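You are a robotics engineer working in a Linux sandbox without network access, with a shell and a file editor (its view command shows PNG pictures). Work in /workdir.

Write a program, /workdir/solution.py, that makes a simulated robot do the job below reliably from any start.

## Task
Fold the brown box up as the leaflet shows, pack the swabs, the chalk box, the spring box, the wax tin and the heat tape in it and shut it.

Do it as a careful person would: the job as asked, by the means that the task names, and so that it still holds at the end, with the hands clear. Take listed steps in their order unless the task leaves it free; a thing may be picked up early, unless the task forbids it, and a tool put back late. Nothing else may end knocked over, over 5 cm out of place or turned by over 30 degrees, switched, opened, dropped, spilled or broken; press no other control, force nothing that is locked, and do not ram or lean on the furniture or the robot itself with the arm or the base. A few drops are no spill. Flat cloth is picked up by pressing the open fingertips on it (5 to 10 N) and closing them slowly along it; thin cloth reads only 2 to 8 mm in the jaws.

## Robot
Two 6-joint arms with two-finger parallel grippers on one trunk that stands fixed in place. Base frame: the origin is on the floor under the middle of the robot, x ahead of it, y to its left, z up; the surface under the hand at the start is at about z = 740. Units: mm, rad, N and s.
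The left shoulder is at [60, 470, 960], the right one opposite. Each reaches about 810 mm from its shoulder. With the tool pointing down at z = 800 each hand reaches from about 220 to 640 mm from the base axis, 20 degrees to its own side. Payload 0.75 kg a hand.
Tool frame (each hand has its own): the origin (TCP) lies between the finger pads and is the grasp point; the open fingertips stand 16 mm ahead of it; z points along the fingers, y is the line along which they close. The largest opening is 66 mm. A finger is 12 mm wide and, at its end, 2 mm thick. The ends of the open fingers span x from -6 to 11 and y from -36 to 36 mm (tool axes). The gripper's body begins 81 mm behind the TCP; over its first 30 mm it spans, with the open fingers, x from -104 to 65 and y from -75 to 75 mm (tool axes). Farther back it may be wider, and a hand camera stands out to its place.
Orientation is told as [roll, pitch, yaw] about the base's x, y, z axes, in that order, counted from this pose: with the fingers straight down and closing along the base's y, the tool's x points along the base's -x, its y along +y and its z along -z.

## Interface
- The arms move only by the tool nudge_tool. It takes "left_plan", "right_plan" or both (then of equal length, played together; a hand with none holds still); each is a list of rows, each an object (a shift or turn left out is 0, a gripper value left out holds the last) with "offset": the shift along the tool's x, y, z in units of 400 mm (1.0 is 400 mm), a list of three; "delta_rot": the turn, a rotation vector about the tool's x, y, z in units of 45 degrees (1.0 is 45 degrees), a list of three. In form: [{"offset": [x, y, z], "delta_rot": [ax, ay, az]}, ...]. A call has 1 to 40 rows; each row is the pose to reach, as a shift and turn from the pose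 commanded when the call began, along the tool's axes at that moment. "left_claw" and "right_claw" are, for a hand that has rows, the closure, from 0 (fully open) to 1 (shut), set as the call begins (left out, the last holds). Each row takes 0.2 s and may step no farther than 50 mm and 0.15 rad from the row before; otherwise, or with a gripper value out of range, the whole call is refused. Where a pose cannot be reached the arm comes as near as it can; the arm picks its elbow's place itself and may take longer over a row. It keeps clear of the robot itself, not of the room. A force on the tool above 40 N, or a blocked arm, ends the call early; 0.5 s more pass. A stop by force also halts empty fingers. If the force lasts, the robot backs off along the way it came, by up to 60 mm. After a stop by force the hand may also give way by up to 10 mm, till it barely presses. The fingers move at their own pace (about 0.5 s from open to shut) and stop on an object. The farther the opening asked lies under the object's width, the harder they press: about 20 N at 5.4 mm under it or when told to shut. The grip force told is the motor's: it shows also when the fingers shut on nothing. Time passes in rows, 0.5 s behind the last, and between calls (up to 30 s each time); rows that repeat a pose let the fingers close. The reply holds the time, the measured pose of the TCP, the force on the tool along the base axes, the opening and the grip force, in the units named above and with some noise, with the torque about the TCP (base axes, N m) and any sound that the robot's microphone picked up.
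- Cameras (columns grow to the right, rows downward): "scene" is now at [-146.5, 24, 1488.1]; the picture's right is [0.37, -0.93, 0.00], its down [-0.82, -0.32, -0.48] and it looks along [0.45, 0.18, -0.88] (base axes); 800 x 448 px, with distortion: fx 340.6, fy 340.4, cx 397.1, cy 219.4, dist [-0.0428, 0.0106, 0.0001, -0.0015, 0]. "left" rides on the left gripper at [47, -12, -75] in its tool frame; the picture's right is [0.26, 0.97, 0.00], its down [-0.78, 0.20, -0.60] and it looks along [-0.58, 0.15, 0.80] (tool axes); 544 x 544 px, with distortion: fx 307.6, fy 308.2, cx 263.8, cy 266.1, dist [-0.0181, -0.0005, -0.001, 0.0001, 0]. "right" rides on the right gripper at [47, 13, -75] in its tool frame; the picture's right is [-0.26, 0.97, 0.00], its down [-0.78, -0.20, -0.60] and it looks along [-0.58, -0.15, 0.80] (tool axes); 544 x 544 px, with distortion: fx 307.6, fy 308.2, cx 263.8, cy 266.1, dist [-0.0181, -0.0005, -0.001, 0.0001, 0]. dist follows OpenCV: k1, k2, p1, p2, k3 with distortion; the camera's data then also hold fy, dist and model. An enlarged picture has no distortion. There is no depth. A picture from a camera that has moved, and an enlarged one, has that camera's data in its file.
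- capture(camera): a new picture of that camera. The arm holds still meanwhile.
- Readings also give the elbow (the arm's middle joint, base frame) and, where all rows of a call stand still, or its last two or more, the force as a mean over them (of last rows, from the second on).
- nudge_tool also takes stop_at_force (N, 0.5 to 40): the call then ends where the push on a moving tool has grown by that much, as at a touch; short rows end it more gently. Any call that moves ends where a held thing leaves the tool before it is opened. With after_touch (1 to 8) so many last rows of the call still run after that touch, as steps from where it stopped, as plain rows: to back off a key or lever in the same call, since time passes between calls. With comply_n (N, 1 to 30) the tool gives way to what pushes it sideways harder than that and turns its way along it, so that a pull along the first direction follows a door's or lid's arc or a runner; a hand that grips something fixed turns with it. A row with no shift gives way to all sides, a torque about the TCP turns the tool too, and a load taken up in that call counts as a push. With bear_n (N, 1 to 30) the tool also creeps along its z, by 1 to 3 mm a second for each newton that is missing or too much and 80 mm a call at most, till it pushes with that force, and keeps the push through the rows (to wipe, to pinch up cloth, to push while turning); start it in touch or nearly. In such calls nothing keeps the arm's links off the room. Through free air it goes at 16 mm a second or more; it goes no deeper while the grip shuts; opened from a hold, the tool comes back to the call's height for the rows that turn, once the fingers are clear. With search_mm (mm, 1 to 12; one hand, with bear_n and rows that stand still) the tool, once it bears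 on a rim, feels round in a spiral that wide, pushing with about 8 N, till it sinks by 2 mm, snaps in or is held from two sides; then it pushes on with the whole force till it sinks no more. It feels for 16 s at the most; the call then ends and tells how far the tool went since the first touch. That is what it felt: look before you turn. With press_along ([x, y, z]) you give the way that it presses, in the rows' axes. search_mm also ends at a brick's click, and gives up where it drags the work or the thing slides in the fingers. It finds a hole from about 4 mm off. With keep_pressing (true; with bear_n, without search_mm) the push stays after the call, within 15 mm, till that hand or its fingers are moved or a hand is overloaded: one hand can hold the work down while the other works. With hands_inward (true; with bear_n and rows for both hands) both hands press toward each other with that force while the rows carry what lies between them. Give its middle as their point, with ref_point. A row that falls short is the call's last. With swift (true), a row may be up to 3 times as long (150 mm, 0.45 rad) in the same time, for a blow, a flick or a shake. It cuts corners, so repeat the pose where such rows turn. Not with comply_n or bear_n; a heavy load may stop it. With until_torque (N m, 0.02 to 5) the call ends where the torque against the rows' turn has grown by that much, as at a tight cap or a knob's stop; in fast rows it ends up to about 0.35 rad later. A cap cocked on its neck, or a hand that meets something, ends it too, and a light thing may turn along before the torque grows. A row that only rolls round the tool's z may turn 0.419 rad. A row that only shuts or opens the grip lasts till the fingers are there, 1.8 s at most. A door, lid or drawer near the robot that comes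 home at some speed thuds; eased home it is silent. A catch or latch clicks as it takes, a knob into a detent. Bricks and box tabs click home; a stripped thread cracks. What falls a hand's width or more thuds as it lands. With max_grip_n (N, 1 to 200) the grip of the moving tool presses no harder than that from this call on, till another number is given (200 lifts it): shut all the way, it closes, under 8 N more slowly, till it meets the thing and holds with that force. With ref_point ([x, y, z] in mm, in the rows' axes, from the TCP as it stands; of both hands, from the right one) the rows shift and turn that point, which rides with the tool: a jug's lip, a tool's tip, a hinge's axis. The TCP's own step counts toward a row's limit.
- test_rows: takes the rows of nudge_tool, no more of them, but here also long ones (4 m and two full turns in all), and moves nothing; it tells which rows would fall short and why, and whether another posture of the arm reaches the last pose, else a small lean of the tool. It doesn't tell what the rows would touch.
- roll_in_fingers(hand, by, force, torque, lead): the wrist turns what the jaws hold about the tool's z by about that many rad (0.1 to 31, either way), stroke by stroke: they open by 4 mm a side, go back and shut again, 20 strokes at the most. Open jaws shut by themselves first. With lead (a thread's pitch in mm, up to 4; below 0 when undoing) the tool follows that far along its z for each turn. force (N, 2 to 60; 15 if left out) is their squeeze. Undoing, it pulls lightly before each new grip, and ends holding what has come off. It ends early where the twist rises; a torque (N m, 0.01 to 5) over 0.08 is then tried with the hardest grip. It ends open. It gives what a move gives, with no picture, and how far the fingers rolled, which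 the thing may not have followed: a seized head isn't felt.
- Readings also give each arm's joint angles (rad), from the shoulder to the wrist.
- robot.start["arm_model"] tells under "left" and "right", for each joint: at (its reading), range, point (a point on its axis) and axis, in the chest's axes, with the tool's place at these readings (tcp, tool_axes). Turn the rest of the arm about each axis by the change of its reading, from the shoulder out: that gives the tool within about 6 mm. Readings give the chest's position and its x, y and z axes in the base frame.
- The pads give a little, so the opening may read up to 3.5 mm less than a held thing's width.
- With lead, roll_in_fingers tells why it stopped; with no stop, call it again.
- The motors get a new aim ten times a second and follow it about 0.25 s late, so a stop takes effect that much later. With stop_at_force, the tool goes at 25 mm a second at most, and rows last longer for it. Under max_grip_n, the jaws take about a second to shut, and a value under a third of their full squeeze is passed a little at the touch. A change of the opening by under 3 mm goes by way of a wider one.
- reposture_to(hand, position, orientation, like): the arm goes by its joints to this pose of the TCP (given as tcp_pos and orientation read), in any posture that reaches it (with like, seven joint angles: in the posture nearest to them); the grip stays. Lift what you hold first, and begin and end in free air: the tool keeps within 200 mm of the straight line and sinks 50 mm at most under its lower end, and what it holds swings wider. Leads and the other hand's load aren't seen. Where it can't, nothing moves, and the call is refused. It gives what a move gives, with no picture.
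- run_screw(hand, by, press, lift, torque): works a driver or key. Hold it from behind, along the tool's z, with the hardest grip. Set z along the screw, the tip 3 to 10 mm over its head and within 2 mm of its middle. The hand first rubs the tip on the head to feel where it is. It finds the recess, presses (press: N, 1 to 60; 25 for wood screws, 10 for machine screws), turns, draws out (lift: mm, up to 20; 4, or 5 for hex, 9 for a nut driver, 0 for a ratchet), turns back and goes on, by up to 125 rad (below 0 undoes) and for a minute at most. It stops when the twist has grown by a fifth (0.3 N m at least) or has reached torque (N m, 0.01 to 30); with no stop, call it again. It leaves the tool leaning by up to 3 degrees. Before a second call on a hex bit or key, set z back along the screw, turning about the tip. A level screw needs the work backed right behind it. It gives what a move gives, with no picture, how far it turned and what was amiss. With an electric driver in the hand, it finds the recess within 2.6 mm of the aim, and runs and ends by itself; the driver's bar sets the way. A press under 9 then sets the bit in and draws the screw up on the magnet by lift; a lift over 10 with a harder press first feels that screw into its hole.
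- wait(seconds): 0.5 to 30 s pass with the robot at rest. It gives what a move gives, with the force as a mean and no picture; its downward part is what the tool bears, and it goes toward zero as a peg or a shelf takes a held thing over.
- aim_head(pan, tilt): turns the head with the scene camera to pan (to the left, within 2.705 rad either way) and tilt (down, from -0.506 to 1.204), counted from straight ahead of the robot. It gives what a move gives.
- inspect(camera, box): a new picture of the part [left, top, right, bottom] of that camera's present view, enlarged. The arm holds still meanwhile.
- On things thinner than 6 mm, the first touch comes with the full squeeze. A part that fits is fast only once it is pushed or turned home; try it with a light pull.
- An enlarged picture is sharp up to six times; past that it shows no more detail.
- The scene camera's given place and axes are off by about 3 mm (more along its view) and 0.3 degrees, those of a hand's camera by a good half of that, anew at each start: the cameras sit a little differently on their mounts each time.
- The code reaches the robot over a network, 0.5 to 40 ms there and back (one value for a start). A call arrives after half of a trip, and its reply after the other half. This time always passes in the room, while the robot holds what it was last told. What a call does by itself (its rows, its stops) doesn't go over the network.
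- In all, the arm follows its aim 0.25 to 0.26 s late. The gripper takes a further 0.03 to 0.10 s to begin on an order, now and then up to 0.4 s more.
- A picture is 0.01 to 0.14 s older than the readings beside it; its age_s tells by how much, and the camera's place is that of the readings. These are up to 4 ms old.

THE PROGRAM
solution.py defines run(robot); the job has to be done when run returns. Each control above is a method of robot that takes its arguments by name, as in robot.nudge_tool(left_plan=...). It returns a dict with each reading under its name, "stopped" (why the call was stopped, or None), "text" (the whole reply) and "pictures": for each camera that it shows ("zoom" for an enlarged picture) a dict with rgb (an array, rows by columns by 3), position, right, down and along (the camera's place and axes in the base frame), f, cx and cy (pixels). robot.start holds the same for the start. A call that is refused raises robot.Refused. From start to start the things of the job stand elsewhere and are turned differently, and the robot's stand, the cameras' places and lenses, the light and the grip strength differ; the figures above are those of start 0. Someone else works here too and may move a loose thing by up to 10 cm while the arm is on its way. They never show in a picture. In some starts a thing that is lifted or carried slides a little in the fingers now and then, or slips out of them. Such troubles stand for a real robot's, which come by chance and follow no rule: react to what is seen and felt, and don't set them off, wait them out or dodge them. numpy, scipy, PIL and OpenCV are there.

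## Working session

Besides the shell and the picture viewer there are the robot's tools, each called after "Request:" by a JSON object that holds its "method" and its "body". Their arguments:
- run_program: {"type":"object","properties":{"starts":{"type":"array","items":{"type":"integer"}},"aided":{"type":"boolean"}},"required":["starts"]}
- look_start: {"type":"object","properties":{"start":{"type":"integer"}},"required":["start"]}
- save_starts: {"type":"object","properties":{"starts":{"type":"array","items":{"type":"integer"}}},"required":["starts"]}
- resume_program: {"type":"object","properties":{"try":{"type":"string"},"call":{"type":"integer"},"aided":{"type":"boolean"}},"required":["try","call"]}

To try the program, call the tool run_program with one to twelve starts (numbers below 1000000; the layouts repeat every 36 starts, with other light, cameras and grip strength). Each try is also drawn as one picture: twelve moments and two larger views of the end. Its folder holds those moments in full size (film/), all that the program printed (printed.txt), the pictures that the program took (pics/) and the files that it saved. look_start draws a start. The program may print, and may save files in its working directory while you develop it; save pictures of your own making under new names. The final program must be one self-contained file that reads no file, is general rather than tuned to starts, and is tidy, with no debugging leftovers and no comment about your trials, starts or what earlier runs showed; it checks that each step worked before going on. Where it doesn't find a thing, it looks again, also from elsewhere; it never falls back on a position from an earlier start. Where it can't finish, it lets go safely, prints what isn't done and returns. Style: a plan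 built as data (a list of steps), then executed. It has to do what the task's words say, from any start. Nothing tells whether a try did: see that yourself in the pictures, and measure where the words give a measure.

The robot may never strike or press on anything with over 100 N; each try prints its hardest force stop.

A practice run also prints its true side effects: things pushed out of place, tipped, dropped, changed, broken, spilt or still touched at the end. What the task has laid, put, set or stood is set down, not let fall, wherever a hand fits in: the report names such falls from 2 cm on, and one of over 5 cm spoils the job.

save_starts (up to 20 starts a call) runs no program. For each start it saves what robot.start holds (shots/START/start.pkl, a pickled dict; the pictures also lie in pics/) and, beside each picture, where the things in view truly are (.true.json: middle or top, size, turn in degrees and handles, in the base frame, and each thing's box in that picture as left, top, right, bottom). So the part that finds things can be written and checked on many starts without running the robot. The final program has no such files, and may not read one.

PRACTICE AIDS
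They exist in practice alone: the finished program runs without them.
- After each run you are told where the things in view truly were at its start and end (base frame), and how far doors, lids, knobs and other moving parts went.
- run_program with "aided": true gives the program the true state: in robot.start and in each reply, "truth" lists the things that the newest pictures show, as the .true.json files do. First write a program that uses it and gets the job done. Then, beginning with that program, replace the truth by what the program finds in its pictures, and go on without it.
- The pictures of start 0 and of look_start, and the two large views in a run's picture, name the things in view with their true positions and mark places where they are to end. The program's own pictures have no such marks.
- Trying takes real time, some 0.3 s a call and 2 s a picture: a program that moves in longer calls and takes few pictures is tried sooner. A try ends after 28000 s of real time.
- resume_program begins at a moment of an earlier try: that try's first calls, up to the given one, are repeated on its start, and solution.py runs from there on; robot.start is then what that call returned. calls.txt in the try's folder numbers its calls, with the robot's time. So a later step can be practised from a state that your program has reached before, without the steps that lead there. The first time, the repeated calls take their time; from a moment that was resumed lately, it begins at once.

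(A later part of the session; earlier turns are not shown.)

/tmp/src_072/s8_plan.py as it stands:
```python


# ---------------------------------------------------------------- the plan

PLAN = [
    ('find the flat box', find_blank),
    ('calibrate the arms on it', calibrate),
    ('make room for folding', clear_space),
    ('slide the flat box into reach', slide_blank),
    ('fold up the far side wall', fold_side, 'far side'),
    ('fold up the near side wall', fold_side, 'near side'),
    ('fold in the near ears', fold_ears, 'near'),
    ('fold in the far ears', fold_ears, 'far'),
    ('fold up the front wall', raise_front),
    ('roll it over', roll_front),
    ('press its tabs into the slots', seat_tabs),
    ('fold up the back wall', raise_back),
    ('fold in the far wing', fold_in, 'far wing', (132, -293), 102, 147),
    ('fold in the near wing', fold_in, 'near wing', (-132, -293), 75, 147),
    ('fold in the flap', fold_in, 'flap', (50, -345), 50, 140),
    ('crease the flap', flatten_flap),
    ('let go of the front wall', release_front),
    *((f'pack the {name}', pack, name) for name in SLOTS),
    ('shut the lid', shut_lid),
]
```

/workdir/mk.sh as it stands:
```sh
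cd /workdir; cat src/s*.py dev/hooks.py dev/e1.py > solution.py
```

```bash
cd /workdir && wc -l src/*.py dev/hooks.py dev/e1.py && cat dev/e1.py && cat dev/hooks.py && ls runs | tail -5
```

```text
  130 src/s1_kin.py
  325 src/s2_arm.py
  277 src/s3_vision.py
  180 src/s4_job.py
  370 src/s5_fold.py
  174 src/s6_lid.py
  322 src/s7_things.py
   74 src/s8_plan.py
  102 dev/hooks.py
   14 dev/e1.py
 1968 total
def run(robot):
    t=robot.start['time_s']; D.verbose=1
    if t<1: job=Job(Spy(robot))
    else:
        import glob
        key=np.r_[robot.start['left_joint angles'],robot.start['right_joint angles']][[0,1,3,4,5,6,7,8,10,11,12,13]]; C=[]
        for f in sorted(glob.glob('/workdir/runs/*/log.txt'))[-150:]:
            for m in re.finditer(r'CHECKPOINT (\w+) \d+ (\d+)',open(f).read()):
                if abs(int(m[2])-t)<1.1:
                    p=f.split('/')[-2]+'/'+m[1]
                    with suppress(Exception):
                        j=load(None,p); C.append((norm(np.r_[j.left.q,j.right.q]-key),p))
        print('DONE loading',min(C)); job=load(robot,min(C)[1])
    steps(job,PLAN)
# ---- DEV
import builtins
def print(*a,**k):
    with open('log.txt','a') as f: builtins.print(*a,file=f)
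    if str(a[0]).startswith(('FAILED','Not','DONE','Could')) or 'DRY' in globals(): builtins.print(' '.join(map(str,a))[:150+900*('DRY' in globals())])
import sys,pickle,os,re; sys.path.insert(0,'/workdir/dev')
from vis0 import true_box
np.set_printoptions(precision=1,suppress=True,linewidth=200)
SHORT={'right side':'nS','left side':'fS','front wall':'FW','back wall':'BW','wall top':'WT','inner wall':'IW','right front ear':'nF','left front ear':'fF','right back ear':'nB','left back ear':'fB','lid':'lid','lid flap':'flap','right lid wing':'nW','left lid wing':'fW'}
class D: n=0; t=0; truth=[]; ang={}; snaps=[]; log=[]; views=[]; box=None; verbose=False; things={}; shown={}; steps=0
def tstr(full=False):
    if D.box is None: return ''
    return 'B%.0f,%.0f,%.0f,%.0f t%d '%(*D.box['centre'],wrap(D.box['yaw']+180),D.box['tilt'])+' '.join('%s=%.0f'%(k,v) for k,v in D.ang.items() if (abs(v)>1.5 if full else abs(v-D.shown.get(k,0))>1.5) and not D.shown.update({k:v}))
def st(tag,a): print(D.n,'%.0f'%D.t,tag,a.name[0],'e',a.pose[0]-a.aim[0],'z%.1f'%(a.pose[0][2]-740),'w',a.width,'F',np.round(a.force).astype(int),*(['o%.0f'%norm(a.rig.other(a).force)] if hasattr(a.rig,'arms') and a.rig.other(a).push.any() else []),tstr())
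class Spy:
    def __init__(s,robot): s.r=robot; s.start=robot.start; s.Refused=robot.Refused; s.note(robot.start)
    def note(s,r):
        D.t=r.get('time_s',D.t)
        if r.get('truth'):
            D.truth=r['truth']; D.ang={}
            for t in r['truth']:
                D.things[t['name']]=t
                if t['name']=='brown box': D.box=t
            for k,v in SHORT.items():
                for t in r['truth']:
                    if t['name'][10:]==k: D.ang[v]=t['now']
    def __getattr__(s,name):
        def f(**k):
            r=getattr(s.r,name)(**k); D.n+=1; s.note(r); D.last=r
            ex=[l for l in r.get('text','').split('\n') if re.search('sound|heard|short|click',l)]
            if r.get('stopped') or ex: print('!!',D.n,str(r.get('stopped'))[:90],str(ex)[:200])
            return r
        return f
Arm.strain=0
_play0=Arm._play
def _play1(a,*p,**k):
    try: _play0(a,*p,**k)
    finally:
        D.log.append((D.n,a.name,a.q,a.goal,a.order,a.heading,a.force,a.width,a.run,a.push,a.strain,a.lost))
        if D.verbose:
            f=sys._getframe(1)
            while f.f_code.co_name in('move','stay','swing','travel','approach','settle','press','shift'): g=f; f=f.f_back
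            st(f'{f.f_code.co_name}+{f.f_lineno-f.f_code.co_firstlineno}',a)
Arm._play=_play1
_look0=Rig.look
def _look1(*p,**k): v=_look0(*p,**k); D.views.append(v); return v
Rig.look=_look1
def tile(im,tag):
    s=min(533/im.shape[1],299/im.shape[0]); im=cv2.resize(im,None,fx=s,fy=s,interpolation=cv2.INTER_AREA)[:299,:533]; o=np.zeros((299,533,3),np.uint8); o[:im.shape[0],:im.shape[1]]=im
    cv2.putText(o,tag,(4,14),0,.5,(255,0,0),1,cv2.LINE_AA); D.snaps.append(o)
    k=(len(D.snaps)-1)//9; S=D.snaps[k*9:]; S=S+[o*0]*(-len(S)%3)
    cv2.imwrite(f'snaps{k}.jpg',np.vstack([np.hstack(S[i:i+3]) for i in range(0,len(S),3)])[...,::-1])
def snap(job,tag,P=None,span=133,cam='scene'):
    if cam=='scene':
        u,v=job.overview.project(P); u=np.clip(u,span/2,799-span/2); v=np.clip(v,span*.28,447-span*.28)
        im=job.call('inspect',camera='scene',box=[int(u-span/2),int(v-span*.28),int(u+span/2),int(v+span*.28)])['pictures']['zoom']['rgb']
    else: im=job.call('capture',camera=cam)['pictures'][cam]['rgb'][40:400]
    tile(im,tag); 
def draw(v,box):
    im=np.clip(v.rgb,0,255).astype(np.uint8)
    for P,c in((v.edges,(255,0,0)),(v.silhouette(box)[1],(0,0,255))):
        for p in P: cv2.circle(im,tuple(np.round(p).astype(int).tolist()),1,c,-1)
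    return im
class _P(pickle.Pickler):
    def persistent_id(s,o):
        if isinstance(o,Spy): return 'spy'
        if isinstance(o,type) and globals().get(o.__name__) is o and o.__module__==Arm.__module__: return o.__name__
def save(job,name):
    _P(open(name+'.pkl','wb')).dump((job,D.n,D.log,D.steps)); print('CHECKPOINT',name,D.n,'%.0f'%D.t,tstr(True))
def load(robot,path):
    spy=Spy(robot) if robot else None
    class U(pickle.Unpickler):
        def persistent_load(s,k): return spy if k=='spy' else globals()[k]
    job,D.n,D.log,D.steps=U(open('/workdir/runs/'+path+'.pkl','rb')).load(); return job
_track0=Job.track
def _track1(job,arm=None,unsure=(),unknown=()):
    n=len(D.views); b0=Box(job.box.pose,job.box.angles)
    try: return _track0(job,arm,unsure,unknown)
    finally:
        V=D.views[n:]
        print(D.n,'%.0f'%D.t,'track',job.box.pose,' '.join('%s=%.0f/%.0f'%(''.join(w[0] for w in k.split()),job.box.angles[k],D.ang.get(MINE.get(k),np.nan)) for k in dict.fromkeys((*unknown,*unsure))),*[v.votes(job.box) for v in V],'|',tstr())
        if 'DRY' not in globals():
            pickle.dump(dict(views=[dict(jpg=cv2.imencode('.jpg',v.rgb.clip(0,255).astype(np.uint8),[1,96])[1],f=v.f,c=v.centre,place=v.place,axes=v.axes,given=v.given,camera=v.camera) for v in V],before=vars(b0),after=vars(job.box),truth={k:D.ang.get(v) for k,v in MINE.items()},unsure=unsure,unknown=unknown),open(f'tr{D.n:03d}.pkl','wb'))
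        del D.views[:]
Job.track=_track1
MINE={k.replace('right','near').replace('left','far').replace('lid ',''):v for k,v in SHORT.items()}
_find0=Thing.find
def _find1(t,v,area):
    r=_find0(t,v,area); T=D.things.get(t.name)
    print(D.n,'find',t.name,v.camera,r and t.pose,'%.2f'%t.score,T and (T['centre'],T['yaw'],T['tilt']))
    return r
Thing.find=_find1
def steps(job,plan,upto=99):
    job.robot.note(job.robot.start)
    for k,step in list(enumerate(plan))[D.steps:upto]:
        try: carry_out(job,step)
        except Failed as e:
            print('FAILED',k,e,tstr(True)); save(job,'fail')
            with suppress(Failed): stand_back(job)
            return
        D.steps=k+1; save(job,f'c{k+1}')
    print('DONE',tstr(True))
081_start13
081_start8
081_start9
082_start10
083_start10
```

```bash
cd /workdir && cat src/s8_plan.py && sh mk.sh && ls -la solution.py
```

```text
# ---------------------------------------------------------------- the plan

ATTEMPTS = 4
Step = namedtuple('Step', 'text action arguments panels', defaults=((), ()))      # `panels` are those that it bends


def fold_step(text, action, panel):
    return Step(f'{text} the {panel}', action, (panel,), (panel,))


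PLAN = [
    Step('find the flat box and calibrate the arms on it', calibrate),
    Step('make room for folding', clear_space),
    Step('slide the flat box into reach', slide_blank),
    fold_step('fold up', fold_side, 'far side'),
    fold_step('fold up', fold_side, 'near side'),
    fold_step('square', square_up, 'near side'),
    fold_step('fold in', fold_ear, 'near back ear'),
    fold_step('fold in', fold_ear, 'near front ear'),
    fold_step('square', square_up, 'far side'),
    fold_step('fold in', fold_ear, 'far back ear'),
    fold_step('fold in', fold_ear, 'far front ear'),
    Step('fold up the front wall', raise_front, (), FRONT),
    Step('roll it over', roll_front, (), FRONT),
    Step('press its tabs into the slots', seat_tabs, (), FRONT),
    Step('fold up the back wall', raise_back, (), BACK),
    Step('fold in the far wing', fold_in, ('far wing', (132, -293), 121, 158, 86), (*BACK, 'far wing')),
    Step('fold in the near wing', fold_in, ('near wing', (-132, -293), 85, 110, 50), (*BACK, 'near wing')),
    Step('fold in the flap', fold_in, ('flap', (50, -345), 50, 140, 60), BACK),
    Step('crease the flap', flatten_flap, (), BACK),
    Step('let go of the front wall', release_front),
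    *(Step(f'pack the {name}', pack, (name,)) for name in SLOTS),
    Step('shut the lid', shut_lid, (), BACK[:2]),
]


def stand_back(job):
    """Lets go of everything safely and parks both arms."""
    for arm in (job.busy, job.other(job.busy)):
        with suppress(Failed):
            arm.draw_back()
    for arm in sorted(job.arms, key=lambda hand: bool(hand.load)):
        if arm.load:
            unload(job, arm)
        job.park(arm)


def carry_out(job, step):
    """Does a step; after a failure it stands back, looks at the box anew and tries again."""
    for attempt in range(ATTEMPTS):
        try:
            if attempt:
                stand_back(job)
            if attempt and job.box:
                job.track(unknown=step.panels)
            return step.action(job, *step.arguments)
        except Failed as failure:
            print(f'Could not {step.text}: {failure}.')
    raise Failed(step.text)


def run(robot):
    job = Job(robot)
    for number, step in enumerate(PLAN):
        try:
            carry_out(job, step)
        except Failed:
            with suppress(Failed):
                stand_back(job)
            print('Not done:', '; '.join(step.text for step in PLAN[number:]) + '.')
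            return
    print('Done: the box is folded, packed and shut.')
-rw-r--r-- 1 agent agent 92200 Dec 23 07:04 solution.py
```

Request:
{"method": "run_program", "body": {"starts": [14,15,16,17,18,19], "aided": true}}

```text
start 14: the program ran to its end; ended at 958 s after 544 calls; force stops 0; side effects: none; picture: runs/084_start14/film.png
truly, at the start (base frame, mm): brown box middle [504.0, -298.0, 741.0], turned 177.0 degrees; swabs middle [506.0, 97.0, 750.0], turned -172.0 degrees; brown box inside top [504.0, -300.0, 743.0], turned 177.0 degrees; chalk box middle [347.0, -62.0, 749.0], turned 8.0 degrees; spring box middle [475.0, -28.0, 750.0], turned 83.0 degrees; wax tin middle [352.0, 228.0, 750.0], turned -121.0 degrees; heat tape middle [311.0, 10.0, 749.0], turned -15.0 degrees; brown box right front ear middle [381.0, -168.0, 741.0], turned to -0.0 degrees (shut 90.0, open 0.0); brown box right side middle [374.0, -290.0, 741.0], turned to 0.0 degrees (shut 90.0, open 0.0); brown box front wall middle [511.0, -177.0, 741.0], turned to -0.0 degrees (shut 90.0, open 0.0); brown box wall top middle [513.0, -150.0, 741.0], turned to -0.0 degrees (shut 90.0, open 0.0); brown box inner wall middle [514.0, -123.0, 741.0], turned to 0.0 degrees (shut 90.0, open 0.0); brown box right back ear middle [367.0, -410.0, 741.0], turned to 0.0 degrees (shut 90.0, open 0.0); brown box back wall middle [497.0, -419.0, 741.0], turned to -0.0 degrees (shut 90.0, open 0.0); brown box left front ear middle [642.0, -184.0, 741.0], turned to -0.0 degrees (shut 90.0, open 0.0)
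truly, at the end (base frame, mm): brown box middle [378.0, -29.0, 741.0], turned 180.0 degrees; brown box inside top [378.0, -31.0, 743.0], turned 180.0 degrees; cross bar middle [402.0, 555.0, 749.0], turned 1.0 degrees; baby sleeve middle [421.0, 623.0, 746.0], turned -91.0 degrees; spacer block middle [575.0, 558.0, 751.0], turned -3.0 degrees
truly, parts that move: brown box right front ear turns from 90 (shut) to 0 (open) degrees: -0 at the start, -39.5 to 153.8 on the way, 89.6 at the end; brown box right side turns from 90 (shut) to 0 (open) degrees: 0 at the start, 0 to 151.3 on the way, 89.4 at the end; brown box front wall turns from 90 (shut) to 0 (open) degrees: -0 at the start, -3.9 to 90.6 on the way, 89.4 at the end; brown box wall top turns from 90 (shut) to 0 (open) degrees: -0 at the start, -0.2 to 97.9 on the way, 87.2 at the end; brown box inner wall turns from 90 (shut) to 0 (open) degrees: 0 at the start, 0 to 108.8 on the way, 91.9 at the end; brown box right back ear turns from 90 (shut) to 0 (open) degrees: 0 at the start, -40 to 155.2 on the way, 89.9 at the end; brown box back wall turns from 90 (shut) to 0 (open) degrees: -0 at the start, -1.3 to 28.5 on the way, 27.9 at the end; brown box left front ear turns from 90 (shut) to 0 (open) degrees: -0 at the start, -32.9 to 150.3 on the way, 89.6 at the end
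Could not press its tabs into the slots: a move ended early: out of reach.
DONE B378,-29,741,0 t0

start 15: the program ran to its end; ended at 685 s after 382 calls; force stops 4, the hardest at 40 N; side effects: none; picture: runs/084_start15/film.png
truly, at the start (base frame, mm): brown box middle [414.0, -278.0, 741.0], turned 175.0 degrees; swabs middle [344.0, 200.0, 750.0], turned -60.0 degrees; brown box inside top [413.0, -280.0, 743.0], turned 175.0 degrees; chalk box middle [343.0, 98.0, 749.0], turned 29.0 degrees; spring box middle [637.0, 75.0, 750.0], turned -140.0 degrees; wax tin middle [482.0, 0.0, 750.0], turned -143.0 degrees; heat tape middle [538.0, 211.0, 749.0], turned -144.0 degrees; brown box right front ear middle [295.0, -144.0, 741.0], turned to -0.0 degrees (shut 90.0, open 0.0); brown box front wall middle [424.0, -158.0, 741.0], turned to -0.0 degrees (shut 90.0, open 0.0); brown box wall top middle [427.0, -130.0, 741.0], turned to -0.0 degrees (shut 90.0, open 0.0); brown box inner wall middle [429.0, -104.0, 741.0], turned to 0.0 degrees (shut 90.0, open 0.0); brown box right side middle [283.0, -266.0, 741.0], turned to 0.0 degrees (shut 90.0, open 0.0); brown box left front ear middle [555.0, -167.0, 741.0], turned to -0.0 degrees (shut 90.0, open 0.0); brown box right back ear middle [273.0, -386.0, 741.0], turned to 0.0 degrees (shut 90.0, open 0.0); brown box left side middle [544.0, -289.0, 741.0], turned to 0.0 degrees (shut 90.0, open 0.0); brown box back wall middle [403.0, -398.0, 741.0], turned to -0.0 degrees (shut 90.0, open 0.0)
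truly, at the end (base frame, mm): brown box middle [393.0, -49.0, 741.0], turned 179.0 degrees; swabs middle [344.0, 200.0, 750.0], turned -60.0 degrees; brown box inside top [393.0, -51.0, 743.0], turned 179.0 degrees; chalk box middle [425.0, 243.0, 749.0], turned -32.0 degrees; spring box middle [637.0, 75.0, 750.0], turned -140.0 degrees; wax tin middle [471.0, 153.0, 750.0], turned -136.0 degrees; heat tape middle [538.0, 211.0, 749.0], turned -144.0 degrees; cross bar middle [402.0, 555.0, 749.0], turned 1.0 degrees; brown box lid flap middle [385.0, -397.0, 742.0], turned to 0.0 degrees (shut 90.0, open 0.0); baby sleeve middle [421.0, 623.0, 746.0], turned -91.0 degrees; brown box lid middle [388.0, -286.0, 741.0], turned to 0.0 degrees (shut 90.0, open 0.0); spacer block middle [575.0, 558.0, 751.0], turned -3.0 degrees; brown box right lid wing middle [267.0, -286.0, 742.0], turned to 0.3 degrees (shut 90.0, open 0.0); brown box left lid wing middle [508.0, -292.0, 742.0], turned to 0.6 degrees (shut 90.0, open 0.0); brown box back wall middle [390.0, -170.0, 741.0], turned to -0.0 degrees (shut 90.0, open 0.0); brown box right back ear middle [311.0, -141.0, 766.0], turned to 89.6 degrees (shut 90.0, open 0.0)
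truly, parts that move: brown box right front ear turns from 90 (shut) to 0 (open) degrees: -0 at the start, -35.9 to 154.3 on the way, 90.2 at the end; brown box front wall turns from 90 (shut) to 0 (open) degrees: -0 at the start, -3.2 to 90.6 on the way, 51.9 at the end; brown box wall top turns from 90 (shut) to 0 (open) degrees: -0 at the start, -0.2 to 98 on the way, 54.1 at the end; brown box inner wall turns from 90 (shut) to 0 (open) degrees: 0 at the start, 0 to 108.9 on the way, 62.8 at the end; brown box right side turns from 90 (shut) to 0 (open) degrees: 0 at the start, 0 to 150.4 on the way, 88.8 at the end; brown box left front ear turns from 90 (shut) to 0 (open) degrees: -0 at the start, -35.4 to 150.7 on the way, 89.8 at the end; brown box right back ear turns from 90 (shut) to 0 (open) degrees: 0 at the start, -36.4 to 154.3 on the way, 89.6 at the end; brown box left side turns from 90 (shut) to 0 (open) degrees: 0 at the start, 0 to 150.6 on the way, 88.5 at the end
Could not roll it over: a move ended early: stopped in row 2 (right hand): the force on the tool passed its limit at 40 N (the readings are from after
Could not roll it over: a move ended early: stopped in row 2 (right hand): the force on the tool passed its limit at 40 N (the readings are from after
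Could not roll it over: a move ended early: stopped in row 2 (right hand): the force on the tool passed its limit at 40 N (the readings are from after
Could not roll it over: a move ended early: stopped in row 5 (left hand): the force on the tool passed its limit at 40 N (the readings are from after 
FAILED 12 roll it over B391,-49,741,-1 t0 nS=89 FW=76 WT=54 IW=63 nF=90 fF=90 nB=90 fB=90

start 16: the program ran to its end; ended at 985 s after 560 calls; force stops 1, the hardest at 40 N; side effects: none; picture: runs/084_start16/film.png
truly, at the start (base frame, mm): brown box middle [378.0, -195.0, 741.0], turned -174.0 degrees; swabs middle [476.0, 169.0, 750.0], turned -7.0 degrees; brown box inside top [378.0, -197.0, 743.0], turned -174.0 degrees; chalk box middle [423.0, 87.0, 749.0], turned 175.0 degrees; spring box middle [566.0, 80.0, 750.0], turned 90.0 degrees; wax tin middle [285.0, 93.0, 750.0], turned 64.0 degrees; heat tape middle [402.0, 301.0, 749.0], turned -131.0 degrees; brown box front wall middle [366.0, -75.0, 741.0], turned to -0.0 degrees (shut 90.0, open 0.0); brown box inner wall middle [360.0, -21.0, 741.0], turned to 0.0 degrees (shut 90.0, open 0.0); brown box wall top middle [363.0, -48.0, 741.0], turned to -0.0 degrees (shut 90.0, open 0.0); brown box right front ear middle [235.0, -86.0, 741.0], turned to -0.0 degrees (shut 90.0, open 0.0); brown box right side middle [248.0, -208.0, 741.0], turned to 0.0 degrees (shut 90.0, open 0.0); brown box left front ear middle [495.0, -60.0, 741.0], turned to -0.0 degrees (shut 90.0, open 0.0); brown box left side middle [508.0, -182.0, 741.0], turned to 0.0 degrees (shut 90.0, open 0.0); brown box back wall middle [390.0, -315.0, 741.0], turned to -0.0 degrees (shut 90.0, open 0.0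); brown box right back ear middle [260.0, -328.0, 741.0], turned to 0.0 degrees (shut 90.0, open 0.0)
truly, at the end (base frame, mm): brown box middle [383.0, -39.0, 741.0], turned 179.0 degrees; brown box inside top [383.0, -40.0, 743.0], turned 179.0 degrees; cross bar middle [352.0, 655.0, 749.0], turned 1.0 degrees; spacer block middle [525.0, 658.0, 751.0], turned -3.0 degrees; baby sleeve middle [371.0, 723.0, 746.0], turned -91.0 degrees; brown box back wall middle [382.0, -135.0, 766.0], turned to 90.5 degrees (shut 90.0, open 0.0)
truly, parts that move: brown box front wall turns from 90 (shut) to 0 (open) degrees: -0 at the start, -4.5 to 90.6 on the way, 89.4 at the end; brown box inner wall turns from 90 (shut) to 0 (open) degrees: 0 at the start, 0 to 108 on the way, 90.6 at the end; brown box wall top turns from 90 (shut) to 0 (open) degrees: -0 at the start, -0.2 to 97.7 on the way, 88.5 at the end; brown box right front ear turns from 90 (shut) to 0 (open) degrees: -0 at the start, -43 to 153.9 on the way, 89.6 at the end; brown box right side turns from 90 (shut) to 0 (open) degrees: 0 at the start, 0 to 152.3 on the way, 89.4 at the end; brown box left front ear turns from 90 (shut) to 0 (open) degrees: -0 at the start, -37.2 to 149.1 on the way, 89.6 at the end; brown box left side turns from 90 (shut) to 0 (open) degrees: 0 at the start, 0 to 151.1 on the way, 89.4 at the end; brown box back wall turns from 90 (shut) to 0 (open) degrees: -0 at the start, -0.8 to 90.5 on the way, 90.5 at the end
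Could not press its tabs into the slots: a move ended early: out of reach.
Could not press its tabs into the slots: a move ended early: stopped in row 2 (right hand): the force on the tool passed its limit at 40 N (the readin
DONE B383,-39,741,-1 t0 BW=90

start 17: the program ran to its end; ended at 1028 s after 579 calls; force stops 0; side effects: none; picture: runs/084_start17/film.png
truly, at the start (base frame, mm): brown box middle [406.0, -284.0, 741.0], turned -174.0 degrees; swabs middle [464.0, 14.0, 750.0], turned -108.0 degrees; brown box inside top [406.0, -285.0, 743.0], turned -174.0 degrees; chalk box middle [369.0, 153.0, 749.0], turned 77.0 degrees; spring box middle [574.0, 78.0, 750.0], turned -166.0 degrees; wax tin middle [499.0, 157.0, 750.0], turned -74.0 degrees; heat tape middle [366.0, 42.0, 749.0], turned 151.0 degrees; brown box inner wall middle [388.0, -109.0, 741.0], turned to 0.0 degrees (shut 90.0, open 0.0); brown box front wall middle [393.0, -163.0, 741.0], turned to -0.0 degrees (shut 90.0, open 0.0); brown box wall top middle [391.0, -136.0, 741.0], turned to -0.0 degrees (shut 90.0, open 0.0); brown box right side middle [276.0, -297.0, 741.0], turned to 0.0 degrees (shut 90.0, open 0.0); brown box right front ear middle [264.0, -176.0, 741.0], turned to -0.0 degrees (shut 90.0, open 0.0); brown box back wall middle [419.0, -404.0, 741.0], turned to -0.0 degrees (shut 90.0, open 0.0); brown box left side middle [536.0, -270.0, 741.0], turned to 0.0 degrees (shut 90.0, open 0.0); brown box right back ear middle [289.0, -417.0, 741.0], turned to 0.0 degrees (shut 90.0, open 0.0); brown box left front ear middle [523.0, -148.0, 741.0], turned to -0.0 degrees (shut 90.0, open 0.0)
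truly, at the end (base frame, mm): brown box middle [379.0, -25.0, 741.0], turned -180.0 degrees; brown box inside top [379.0, -27.0, 743.0], turned -180.0 degrees; cross bar middle [402.0, 555.0, 749.0], turned 1.0 degrees; baby sleeve middle [421.0, 623.0, 746.0], turned -91.0 degrees; spacer block middle [575.0, 558.0, 751.0], turned -3.0 degrees
truly, parts that move: brown box inner wall turns from 90 (shut) to 0 (open) degrees: 0 at the start, 0 to 109.9 on the way, 94.2 at the end; brown box front wall turns from 90 (shut) to 0 (open) degrees: -0 at the start, -2.4 to 90.6 on the way, 89.4 at the end; brown box wall top turns from 90 (shut) to 0 (open) degrees: -0 at the start, -0.2 to 98 on the way, 85 at the end; brown box right side turns from 90 (shut) to 0 (open) degrees: 0 at the start, 0 to 154.7 on the way, 90 at the end; brown box right front ear turns from 90 (shut) to 0 (open) degrees: -0 at the start, -53.2 to 153.5 on the way, 89.6 at the end; brown box back wall turns from 90 (shut) to 0 (open) degrees: -0 at the start, -1 to 25.6 on the way, 24.7 at the end; brown box left side turns from 90 (shut) to 0 (open) degrees: 0 at the start, 0 to 150.6 on the way, 89.4 at the end; brown box right back ear turns from 90 (shut) to 0 (open) degrees: 0 at the start, -53.6 to 154.2 on the way, 89.9 at the end
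Could not press its tabs into the slots: a move ended early: out of reach.
Could not press its tabs into the slots: a move ended early: out of reach.
DONE B379,-25,741,0 t0

start 18: the program ran to its end; ended at 902 s after 522 calls; force stops 0; side effects: none; picture: runs/084_start18/film.png
truly, at the start (base frame, mm): brown box middle [368.0, -242.0, 741.0], turned 167.0 degrees; swabs middle [530.0, 123.0, 750.0], turned 1.0 degrees; brown box inside top [368.0, -243.0, 743.0], turned 167.0 degrees; chalk box middle [463.0, 199.0, 749.0], turned -63.0 degrees; spring box middle [291.0, 127.0, 750.0], turned -51.0 degrees; wax tin middle [561.0, 2.0, 750.0], turned -32.0 degrees; heat tape middle [445.0, -22.0, 749.0], turned -87.0 degrees; brown box right front ear middle [269.0, -93.0, 741.0], turned to -0.0 degrees (shut 90.0, open 0.0); brown box front wall middle [396.0, -124.0, 741.0], turned to -0.0 degrees (shut 90.0, open 0.0); brown box wall top middle [402.0, -97.0, 741.0], turned to -0.0 degrees (shut 90.0, open 0.0); brown box right side middle [241.0, -212.0, 741.0], turned to 0.0 degrees (shut 90.0, open 0.0); brown box inner wall middle [408.0, -71.0, 741.0], turned to 0.0 degrees (shut 90.0, open 0.0); brown box left front ear middle [523.0, -152.0, 741.0], turned to -0.0 degrees (shut 90.0, open 0.0); brown box right back ear middle [214.0, -329.0, 741.0], turned to 0.0 degrees (shut 90.0, open 0.0); brown box back wall middle [341.0, -359.0, 741.0], turned to -0.0 degrees (shut 90.0, open 0.0); brown box left side middle [496.0, -272.0, 741.0], turned to 0.0 degrees (shut 90.0, open 0.0)
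truly, at the end (base frame, mm): brown box middle [373.0, -35.0, 741.0], turned -180.0 degrees; brown box inside top [373.0, -37.0, 743.0], turned -180.0 degrees; cross bar middle [352.0, 605.0, 749.0], turned 1.0 degrees; spacer block middle [525.0, 608.0, 751.0], turned -3.0 degrees; baby sleeve middle [371.0, 673.0, 746.0], turned -91.0 degrees; box leaflet middle [686.0, -288.0, 873.0], turned -88.0 degrees; brown box back wall middle [373.0, -132.0, 766.0], turned to 90.3 degrees (shut 90.0, open 0.0)
truly, parts that move: brown box right front ear turns from 90 (shut) to 0 (open) degrees: -0 at the start, -45 to 154.6 on the way, 89.6 at the end; brown box front wall turns from 90 (shut) to 0 (open) degrees: -0 at the start, -3.3 to 90.5 on the way, 89.4 at the end; brown box wall top turns from 90 (shut) to 0 (open) degrees: -0 at the start, -0.2 to 97.8 on the way, 86.1 at the end; brown box right side turns from 90 (shut) to 0 (open) degrees: 0 at the start, 0 to 152.9 on the way, 89.4 at the end; brown box inner wall turns from 90 (shut) to 0 (open) degrees: 0 at the start, 0 to 108.2 on the way, 93 at the end; brown box left front ear turns from 90 (shut) to 0 (open) degrees: -0 at the start, -35.1 to 149.6 on the way, 89.6 at the end; brown box right back ear turns from 90 (shut) to 0 (open) degrees: 0 at the start, -45.5 to 155.5 on the way, 90 at the end; brown box back wall turns from 90 (shut) to 0 (open) degrees: -0 at the start, -1.5 to 90.3 on the way, 90.3 at the end
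Could not press its tabs into the slots: a move ended early: out of reach.
DONE B373,-35,741,0 t0 BW=90

start 19: the program ran to its end; ended at 958 s after 528 calls; force stops 0; side effects: none; picture: runs/084_start19/film.png
truly, at the start (base frame, mm): brown box middle [426.0, -236.0, 741.0], turned -174.0 degrees; swabs middle [351.0, 176.0, 750.0], turned 47.0 degrees; brown box inside top [427.0, -238.0, 743.0], turned -174.0 degrees; chalk box middle [576.0, 245.0, 749.0], turned 146.0 degrees; spring box middle [579.0, 54.0, 750.0], turned 82.0 degrees; wax tin middle [433.0, 281.0, 750.0], turned 83.0 degrees; heat tape middle [328.0, 60.0, 749.0], turned -132.0 degrees; brown box right front ear middle [284.0, -128.0, 741.0], turned to -0.0 degrees (shut 90.0, open 0.0); brown box wall top middle [411.0, -89.0, 741.0], turned to -0.0 degrees (shut 90.0, open 0.0); brown box inner wall middle [408.0, -62.0, 741.0], turned to 0.0 degrees (shut 90.0, open 0.0); brown box front wall middle [414.0, -116.0, 741.0], turned to -0.0 degrees (shut 90.0, open 0.0); brown box right side middle [297.0, -250.0, 741.0], turned to 0.0 degrees (shut 90.0, open 0.0); brown box left front ear middle [544.0, -101.0, 741.0], turned to -0.0 degrees (shut 90.0, open 0.0); brown box right back ear middle [309.0, -369.0, 741.0], turned to 0.0 degrees (shut 90.0, open 0.0); brown box back wall middle [439.0, -356.0, 741.0], turned to -0.0 degrees (shut 90.0, open 0.0); brown box left side middle [556.0, -222.0, 741.0], turned to 0.0 degrees (shut 90.0, open 0.0)
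truly, at the end (base frame, mm): brown box middle [368.0, -20.0, 741.0], turned 180.0 degrees; brown box inside top [368.0, -22.0, 743.0], turned 180.0 degrees; cross bar middle [402.0, 605.0, 749.0], turned 1.0 degrees; baby sleeve middle [421.0, 673.0, 746.0], turned -91.0 degrees; spacer block middle [575.0, 608.0, 751.0], turned -3.0 degrees
truly, parts that move: brown box right front ear turns from 90 (shut) to 0 (open) degrees: -0 at the start, -34.8 to 154.2 on the way, 89.6 at the end; brown box wall top turns from 90 (shut) to 0 (open) degrees: -0 at the start, -0.2 to 98 on the way, 86.9 at the end; brown box inner wall turns from 90 (shut) to 0 (open) degrees: 0 at the start, 0 to 108.8 on the way, 92.2 at the end; brown box front wall turns from 90 (shut) to 0 (open) degrees: -0 at the start, -3 to 90.7 on the way, 89.4 at the end; brown box right side turns from 90 (shut) to 0 (open) degrees: 0 at the start, 0 to 150.1 on the way, 89.4 at the end; brown box left front ear turns from 90 (shut) to 0 (open) degrees: -0 at the start, -34.5 to 151 on the way, 89.6 at the end; brown box right back ear turns from 90 (shut) to 0 (open) degrees: 0 at the start, -35.3 to 154 on the way, 89.9 at the end; brown box back wall turns from 90 (shut) to 0 (open) degrees: -0 at the start, -1.1 to 24.5 on the way, 24.3 at the end
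Could not press its tabs into the slots: a move ended early: out of reach.
Could not press its tabs into the slots: a move ended early: out of reach.
DONE B368,-20,741,0 t0
```

```bash
cd /workdir && cat src/s2_arm.py
```

```text
# ---------------------------------------------------------------- moving

FINGERTIPS = np.array([3.8, 0, 15.3])                    # middle of the fingers' ends, tool axes
OPEN = 66.0
GIVE = np.radians([0.9, 0.22, 0.25, 0.5, 0.6, 1.1])      # how far a joint yields to 1 N m from outside
SAG = np.radians([0, 0.175, 0.14, 0.6, 0.7, 0.5])        # ... and to 1 N m of the arm's weight
LAG = np.radians([0.1, 0.25, 0.22, 0.2, 0.26, 0.25])     # how far friction leaves it behind
LAG_BY_LOAD = np.radians([0, 0.09, 0.1, 0, 0, 0])
ROW_TIME = 0.2


def block(*spans):
    """Points that fill a block."""
    return np.stack(np.meshgrid(*[np.linspace(a, b, 2 + int((b - a) / 22)) for a, b in spans]), -1).reshape(-1, 3)


HULL = np.vstack([block((-1, 9), (-35, 35), (-5, 15)), block((-20, 20), (-52, 52), (-60, -25)),
                  block((-33, 22), (-75, 75), (-108, -80)), block((-110, -35), (-25, 25), (-135, -92)),
                  block((40, 65), (-25, 25), (-92, -70)), block((-35, 35), (-35, 35), (-230, -120))])
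BODY = np.flatnonzero(HULL[:, 2] < -65)                   # the hull without the fingers


def room_around(points):
    """The least distance of the points from the robot's base plate and from the leaflet."""
    x, y, z = points.T
    return min(np.maximum(x - 192, z - 845).min(), np.maximum(615 + 0.3 * (z - TABLE) - x, y - 110).min())


def eased(postures, times):
    """Resamples a joint path to rows that speed up and slow down gently."""
    count = int(np.ceil(times[-1] / ROW_TIME + 2.6))
    k = np.arange(count)
    speed = np.minimum(1, np.minimum((k + 1) / 2, ((count - k) / 4.2) ** 1.5))
    when = np.cumsum(speed) / speed.sum() * times[-1]
    return list(np.array([np.interp(when, times, joint) for joint in np.transpose(postures)]).T)


class Arm:
    """One soft arm.  Poses are those of the working point, which lies at `point` from the fingertips."""

    def __init__(self, rig, name, reply):
        self.rig, self.name = rig, name
        self.offsets, self.tips = np.zeros(6), FINGERTIPS
        self.camera = CAMERA_PLACE[name], CAMERA_AXES[name]
        self.point, self.push, self.load = np.zeros(3), np.zeros(3), None
        self.heading, self.run, self.bias, self.trim = np.zeros(6), np.zeros(6), np.zeros((2, 6)), np.zeros(6)
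        self.read(reply)
        self.lose_aim()
        self.give_up_aim()

    def read(self, reply):
        q = np.array(reply[self.name + '_joint angles'])[[0, 1, 3, 4, 5, 6]]
        told = Rotation.from_euler('xyz', reply[self.name + '_orientation']).as_matrix() @ FINGERS_DOWN
        # The angles are rounded more coarsely than the pose, so the pose refines them.
        tcp, rot = forward(self.name, q)
        weights = np.r_[8, 8, 8, 1500, 1500, 1500]
        gap = np.r_[reply[self.name + '_tcp_pos'] - tcp, log_rot(told @ rot.T)] * weights
        slope = jacobian(self.name, q) * weights[:, None]
        self.q = q + np.linalg.solve(slope.T @ slope + 1500**2 * np.eye(6), slope.T @ gap)
        self.force, self.width = np.array(reply[self.name + '_force']), reply[self.name + '_width']
        load = jacobian(self.name, q).T @ np.r_[self.force / 1000, reply[self.name + '_torque']]
        self.strain = -GIVE * load - SAG * gravity_torque(self.name, q)

    def lose_aim(self):
        """After a stop the robot aims at the pose of that moment; the motors' strain tells about where that was."""
        self.sent, self.lost = forward(self.name, self.q + self.strain), True

    def give_up_aim(self):
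        self.goal, self.order = self.q, self.q + self.strain
        self.heading, self.push, self.trim = np.zeros(6), np.zeros(3), np.zeros(6)

    def regain_aim(self):
        """Makes the robot's aim known again; only in free air."""
        tcp, rot = self.sent = forward(self.name, self.order)
        angles = Rotation.from_matrix(rot @ FINGERS_DOWN).as_euler('xyz')
        self.rig.call('reposture_to', hand=self.name, position=tcp.tolist(), orientation=angles.tolist(),
                      like=np.insert(self.order, 2, 0).tolist())
        self.lost = False

    def work_with(self, y=0.0, z=0.0):
        self.point = np.array([0, y, z], float)

    def pose_at(self, q):
        tcp, rot = forward(self.name, q + self.offsets)
        return tcp + rot @ (self.tips + self.point), rot

    @property
    def pose(self):
        return self.pose_at(self.q)

    @property
    def aim(self):
        return self.pose_at(self.goal)

    def hull_at(self, q):
        tcp, rot = forward(self.name, q + self.offsets)
        return tcp + (np.vstack([HULL, self.load.outline]) if self.load else HULL) @ rot.T

    def camera_at(self, q):
        tcp, rot = forward(self.name, q + self.offsets)
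        return tcp + rot @ self.camera[0], rot @ self.camera[1]

    def posture(self, place, rot):
        q = inverse(self.name, place - rot @ (self.tips + self.point), rot)
        if q is None or np.any(q - self.offsets < JOINT_LOW) or np.any(q - self.offsets > JOINT_HIGH):
            return None
        return q - self.offsets

    def _posture_near(self, place, rot, last):
        """The next posture along a path; damped, so that the forearm does not spin at a straight wrist."""
        weights, q = np.r_[1, 1, 1, 60, 60, 60], last
        for _ in range(3):
            now, axes = self.pose_at(q)
            slope = jacobian(self.name, q + self.offsets, self.tips + self.point) * weights[:, None]
            damping = np.diag([0.3, 0.3, 0.3, 0.1 + 150 * np.exp(-(q[4] / 0.3) ** 2), 0.1, 0.1])
            gap = np.r_[place - now, log_rot(rot @ axes.T)] * weights
            q = q + np.linalg.solve(slope.T @ slope + damping, slope.T @ gap - damping @ (q - last))
        if norm(gap[:3]) > 1 or np.any(q < JOINT_LOW) or np.any(q > JOINT_HIGH):
            raise Unreachable(f'the {self.name} hand cannot reach {np.round(place)}')
        return q

    def _order_for(self, q, push):
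        """The angles to ask for, so that the arm comes to rest at q and pushes with `push`."""
        step, self.goal = q - self.goal, q
        self.run = np.where(step * self.run < 0, step, self.run + step)
        self.heading = np.clip(self.heading + step / np.radians(0.06), -1, 1)
        if max(norm(push), norm(self.push)) > 14:
            self.heading = np.zeros(6)
        weight, share = gravity_torque(self.name, q), (1 + self.heading) / 2
        load = jacobian(self.name, q, self.tips + self.point)[:3].T @ push / 1000
        return (q - SAG * weight + self.heading * (LAG + LAG_BY_LOAD * np.abs(weight)) + GIVE * load
                + share * self.bias[1] + (1 - share) * self.bias[0] + self.trim)

    def _play(self, path, width=None, push=None, grip=None):
        push, poses = self.push if push is None else np.asarray(push, float), []
        self.rig.busy = self
        for row, q in enumerate(path, 1):
            before = self.order
            self.order = self._order_for(q, self.push + (push - self.push) * min(1, row / min(3, len(path))))
            (a, rot_a), (b, rot_b) = forward(self.name, before), forward(self.name, self.order)
            parts = int(1 + max(norm(b - a) / 47, norm(log_rot(rot_a.T @ rot_b)) / 0.143))
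            poses += [forward(self.name, before + (self.order - before) * k / parts) for k in range(1, parts + 1)]
        options = {} if grip is None else {'max_grip_n': grip}
        if width is not None:
            options[self.name + '_claw'] = float(np.clip(1 - width / OPEN, 0, 1))
        self._send(poses, **options)
        self.push = push

    def _send(self, poses, **options):
        """Plays poses of the TCP as rows.  Goes on where the jaws lose a thing: the caller checks their width."""
        while poses:
            (start, axes), rows = self.sent, []
            for tcp, rot in poses[:40]:
                if norm(log_rot(axes.T @ rot)) > 2.9:
                    break
                self.sent = tcp, rot
                rows.append({'offset': (axes.T @ (tcp - start) / 400).tolist(),
                             'delta_rot': (log_rot(axes.T @ rot) / (np.pi / 4)).tolist()})
            stop = self.rig.call('nudge_tool', **{self.name + '_plan': rows}, **options)['stopped']
            poses, options = poses[len(rows) if not stop else self._restore(stop, len(poses)):], {}

    def _restore(self, stop, count):
        """Gives the other arm back the aim that a stop took from it; returns how many rows are done."""
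        other = self.rig.other(self)
        other._send([forward(other.name, other.order)] * 2)
        row = re.search(r'row (\d+)', stop)
        return max(0, min(int(row[1]) if row else count, count) - 2)

    def _learn(self):
        """Learns from a move through free air how far each joint lags in each direction."""
        error = self.goal - self.q + self.trim
        for joint in np.flatnonzero((np.abs(self.run) > 0.03) & (np.abs(error) < 0.015) & (not self.lost)):
            self.bias[int(self.run[joint] > 0), joint] += 0.3 * error[joint]

    def move(self, *poses, speed=60, spin=30, **options):
        """Goes straight through the poses.  Options: width of the jaws, their grip, and the push to keep."""
        postures, times = [self.goal], [0]
        start, axes = self.aim
        for place, rot in poses:
            shift, twist = place - start, log_rot(axes.T @ rot)
            parts = int(1 + max(norm(shift) / 8, np.degrees(norm(twist)) / 2.5))
            for k in range(1, parts + 1):
                postures.append(self._posture_near(start + shift * k / parts, axes @ exp_rot(twist * k / parts),
                                                   postures[-1]))
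                times.append(times[-1] + max(norm(shift) / parts / speed, np.degrees(norm(twist)) / parts / spin,
                                             np.abs(postures[-1] - postures[-2]).max() / 0.8, 1e-4))
            start, axes = place, rot
        self._play(eased(postures, times), **options)

    def stay(self, **options):
        """Changes the jaws or the push without moving."""
        self._play([self.goal] * 2, **options)

    def _way_to(self, q):
        """Postures that lead to q, with the arm raised at the shoulder as far as it takes to keep clear."""
        obstacles, ways = cKDTree(self.rig.obstacles(self)), []

        def room(posture):
            hull = self.hull_at(posture)
            return min(obstacles.query(hull, distance_upper_bound=30)[0].min(), hull[:, 2].min() - TABLE,
                       room_around(hull) + 15, 30)

        shares = np.linspace(0, 1, 17)
        for rise in np.arange(0, 0.5, 0.08):
            way = self.goal + np.outer(0.5 - cosd(180 * shares) / 2, q - self.goal)
            way[:, 1] -= rise * np.minimum(1, 1.5 * sind(180 * shares))
            rooms = [room(posture) for posture in way]
            if min(rooms) > min(rooms[0], rooms[-1]) - 4:
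                return way
            ways.append((min(rooms), way))
        return max(ways, key=lambda option: option[0])[1]

    def swing(self, q, **options):
        """Goes to a posture by the joints, through free air."""
        if self.lost:
            self.regain_aim()
        way = self._way_to(q)
        poses = [forward(self.name, posture) for posture in way]
        times = [max(norm(b[0] - a[0]) / 220, norm(log_rot(a[1].T @ b[1])) / 0.68, np.abs(step).max() / 0.8, 1e-4)
                 for a, b, step in zip(poses, poses[1:], np.diff(way, axis=0))]
        self.trim = np.zeros(6)
        self._play(eased(way, np.cumsum([0] + times)), push=0 * Z, **options)
        self._learn()

    def travel(self, place, rot, **options):
        q = self.posture(place, rot)
        if q is None:
            raise Unreachable(f'the {self.name} hand cannot reach {np.round(place)}')
        self.swing(q, **options)

    def approach(self, *poses, **options):
        """Like move, but through free air and to the millimetre."""
        self.move(*poses, **options)
        self._learn()
        self.settle()

    def settle(self):
        """Makes up for what the arm has stayed short or gone too far."""
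        for _ in range(2):
            if norm(self.pose[0] - self.aim[0]) < 1.5 or norm(self.force) > 25:
                break
            error = np.clip(self.goal - self.q, -0.015, 0.015)
            back = (error * self.heading <= 0) & (np.abs(error) > 0.002)
            self.heading = np.where(back, np.sign(error), self.heading)
            self.trim = np.where(back, -0.6 * error, self.trim + 0.7 * error)
            self.stay()

    def press(self, place, rot, force):
        """Sets the working point down at the place and pushes down on it."""
        self.approach((place + 4 * Z, rot), speed=45)
        self.move((place - Z, rot), speed=15, push=-force * Z)
        self.accept_place()
        if not force - 3 < self.force[2] < force + 6:
            self.stay(push=self.push - Z * np.clip(force - self.force[2], 0, 8))

    def accept_place(self):
        """Takes the place where the working point has been stopped as its aim."""
        self.goal = self._posture_near(self.pose[0], self.aim[1], self.goal)

    def shift(self, by, **options):
        place, rot = self.aim
        self.move((place + by, rot), **options)

    def draw_back(self):
        """Stops pushing, lets go of card and draws the hand back along its fingers."""
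        self.work_with()
        self.goal = self.q
        with suppress(Unreachable):
            self.shift(3 * Z, push=0 * Z)
            if 1 < self.width < 26 and not self.load:
                self.stay(width=40, grip=200)
            self.shift(10 * Z - 60 * self.aim[1][:, 2], grip=200)


class Rig:
    """The robot: two arms and the cameras."""

    def __init__(self, robot):
        self.robot, self.sounds = robot, ''
        self.left, self.right = self.arms = [Arm(self, name, robot.start) for name in ('left', 'right')]
        self.head_error, self.busy = np.zeros(6), self.right

    def other(self, arm):
        return self.left if arm is self.right else self.right

    def call(self, control, **arguments):
        try:
            reply = getattr(self.robot, control)(**arguments)
        except self.robot.Refused as refusal:
            raise Failed(f'{control} was refused: {refusal}') from None
        if 'left_tcp_pos' in reply:
            self.sounds += ' '.join(re.findall('heard:(.*)', reply['text']))
            for arm in self.arms:
                arm.read(reply)
            stop = reply['stopped'] or ('out of reach' if 'out of reach' in reply['text'] else None)
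            for arm in self.arms if stop else ():
                arm.lose_aim()
            if stop and 'left the tool' not in stop:
                for arm in self.arms:
                    arm.give_up_aim()
                raise Failed(f'a move ended early: {stop}')
        return reply

    def wait(self, seconds):
        self.call('wait', seconds=seconds)

    def look(self, arm=None, part=None):
        """A View from the arm's camera or else the head's; `part` of the picture is enlarged."""
        camera = arm.name if arm else 'scene'
        if part is None:
            picture = self.call('capture', camera=camera)['pictures'][camera]
        else:
            picture = self.call('inspect', camera=camera, box=[int(v) for v in part])['pictures']['zoom']
        view = View(picture, camera, arm.q if arm else None)
        self.place_camera(view)
        return view

    def place_camera(self, view):
        if view.camera == 'scene':
            view.place = view.given[0] + self.head_error[:3]
            view.axes = exp_rot(np.radians(self.head_error[3:])) @ view.given[1]
        else:
            view.place, view.axes = getattr(self, view.camera).camera_at(view.joints)
```

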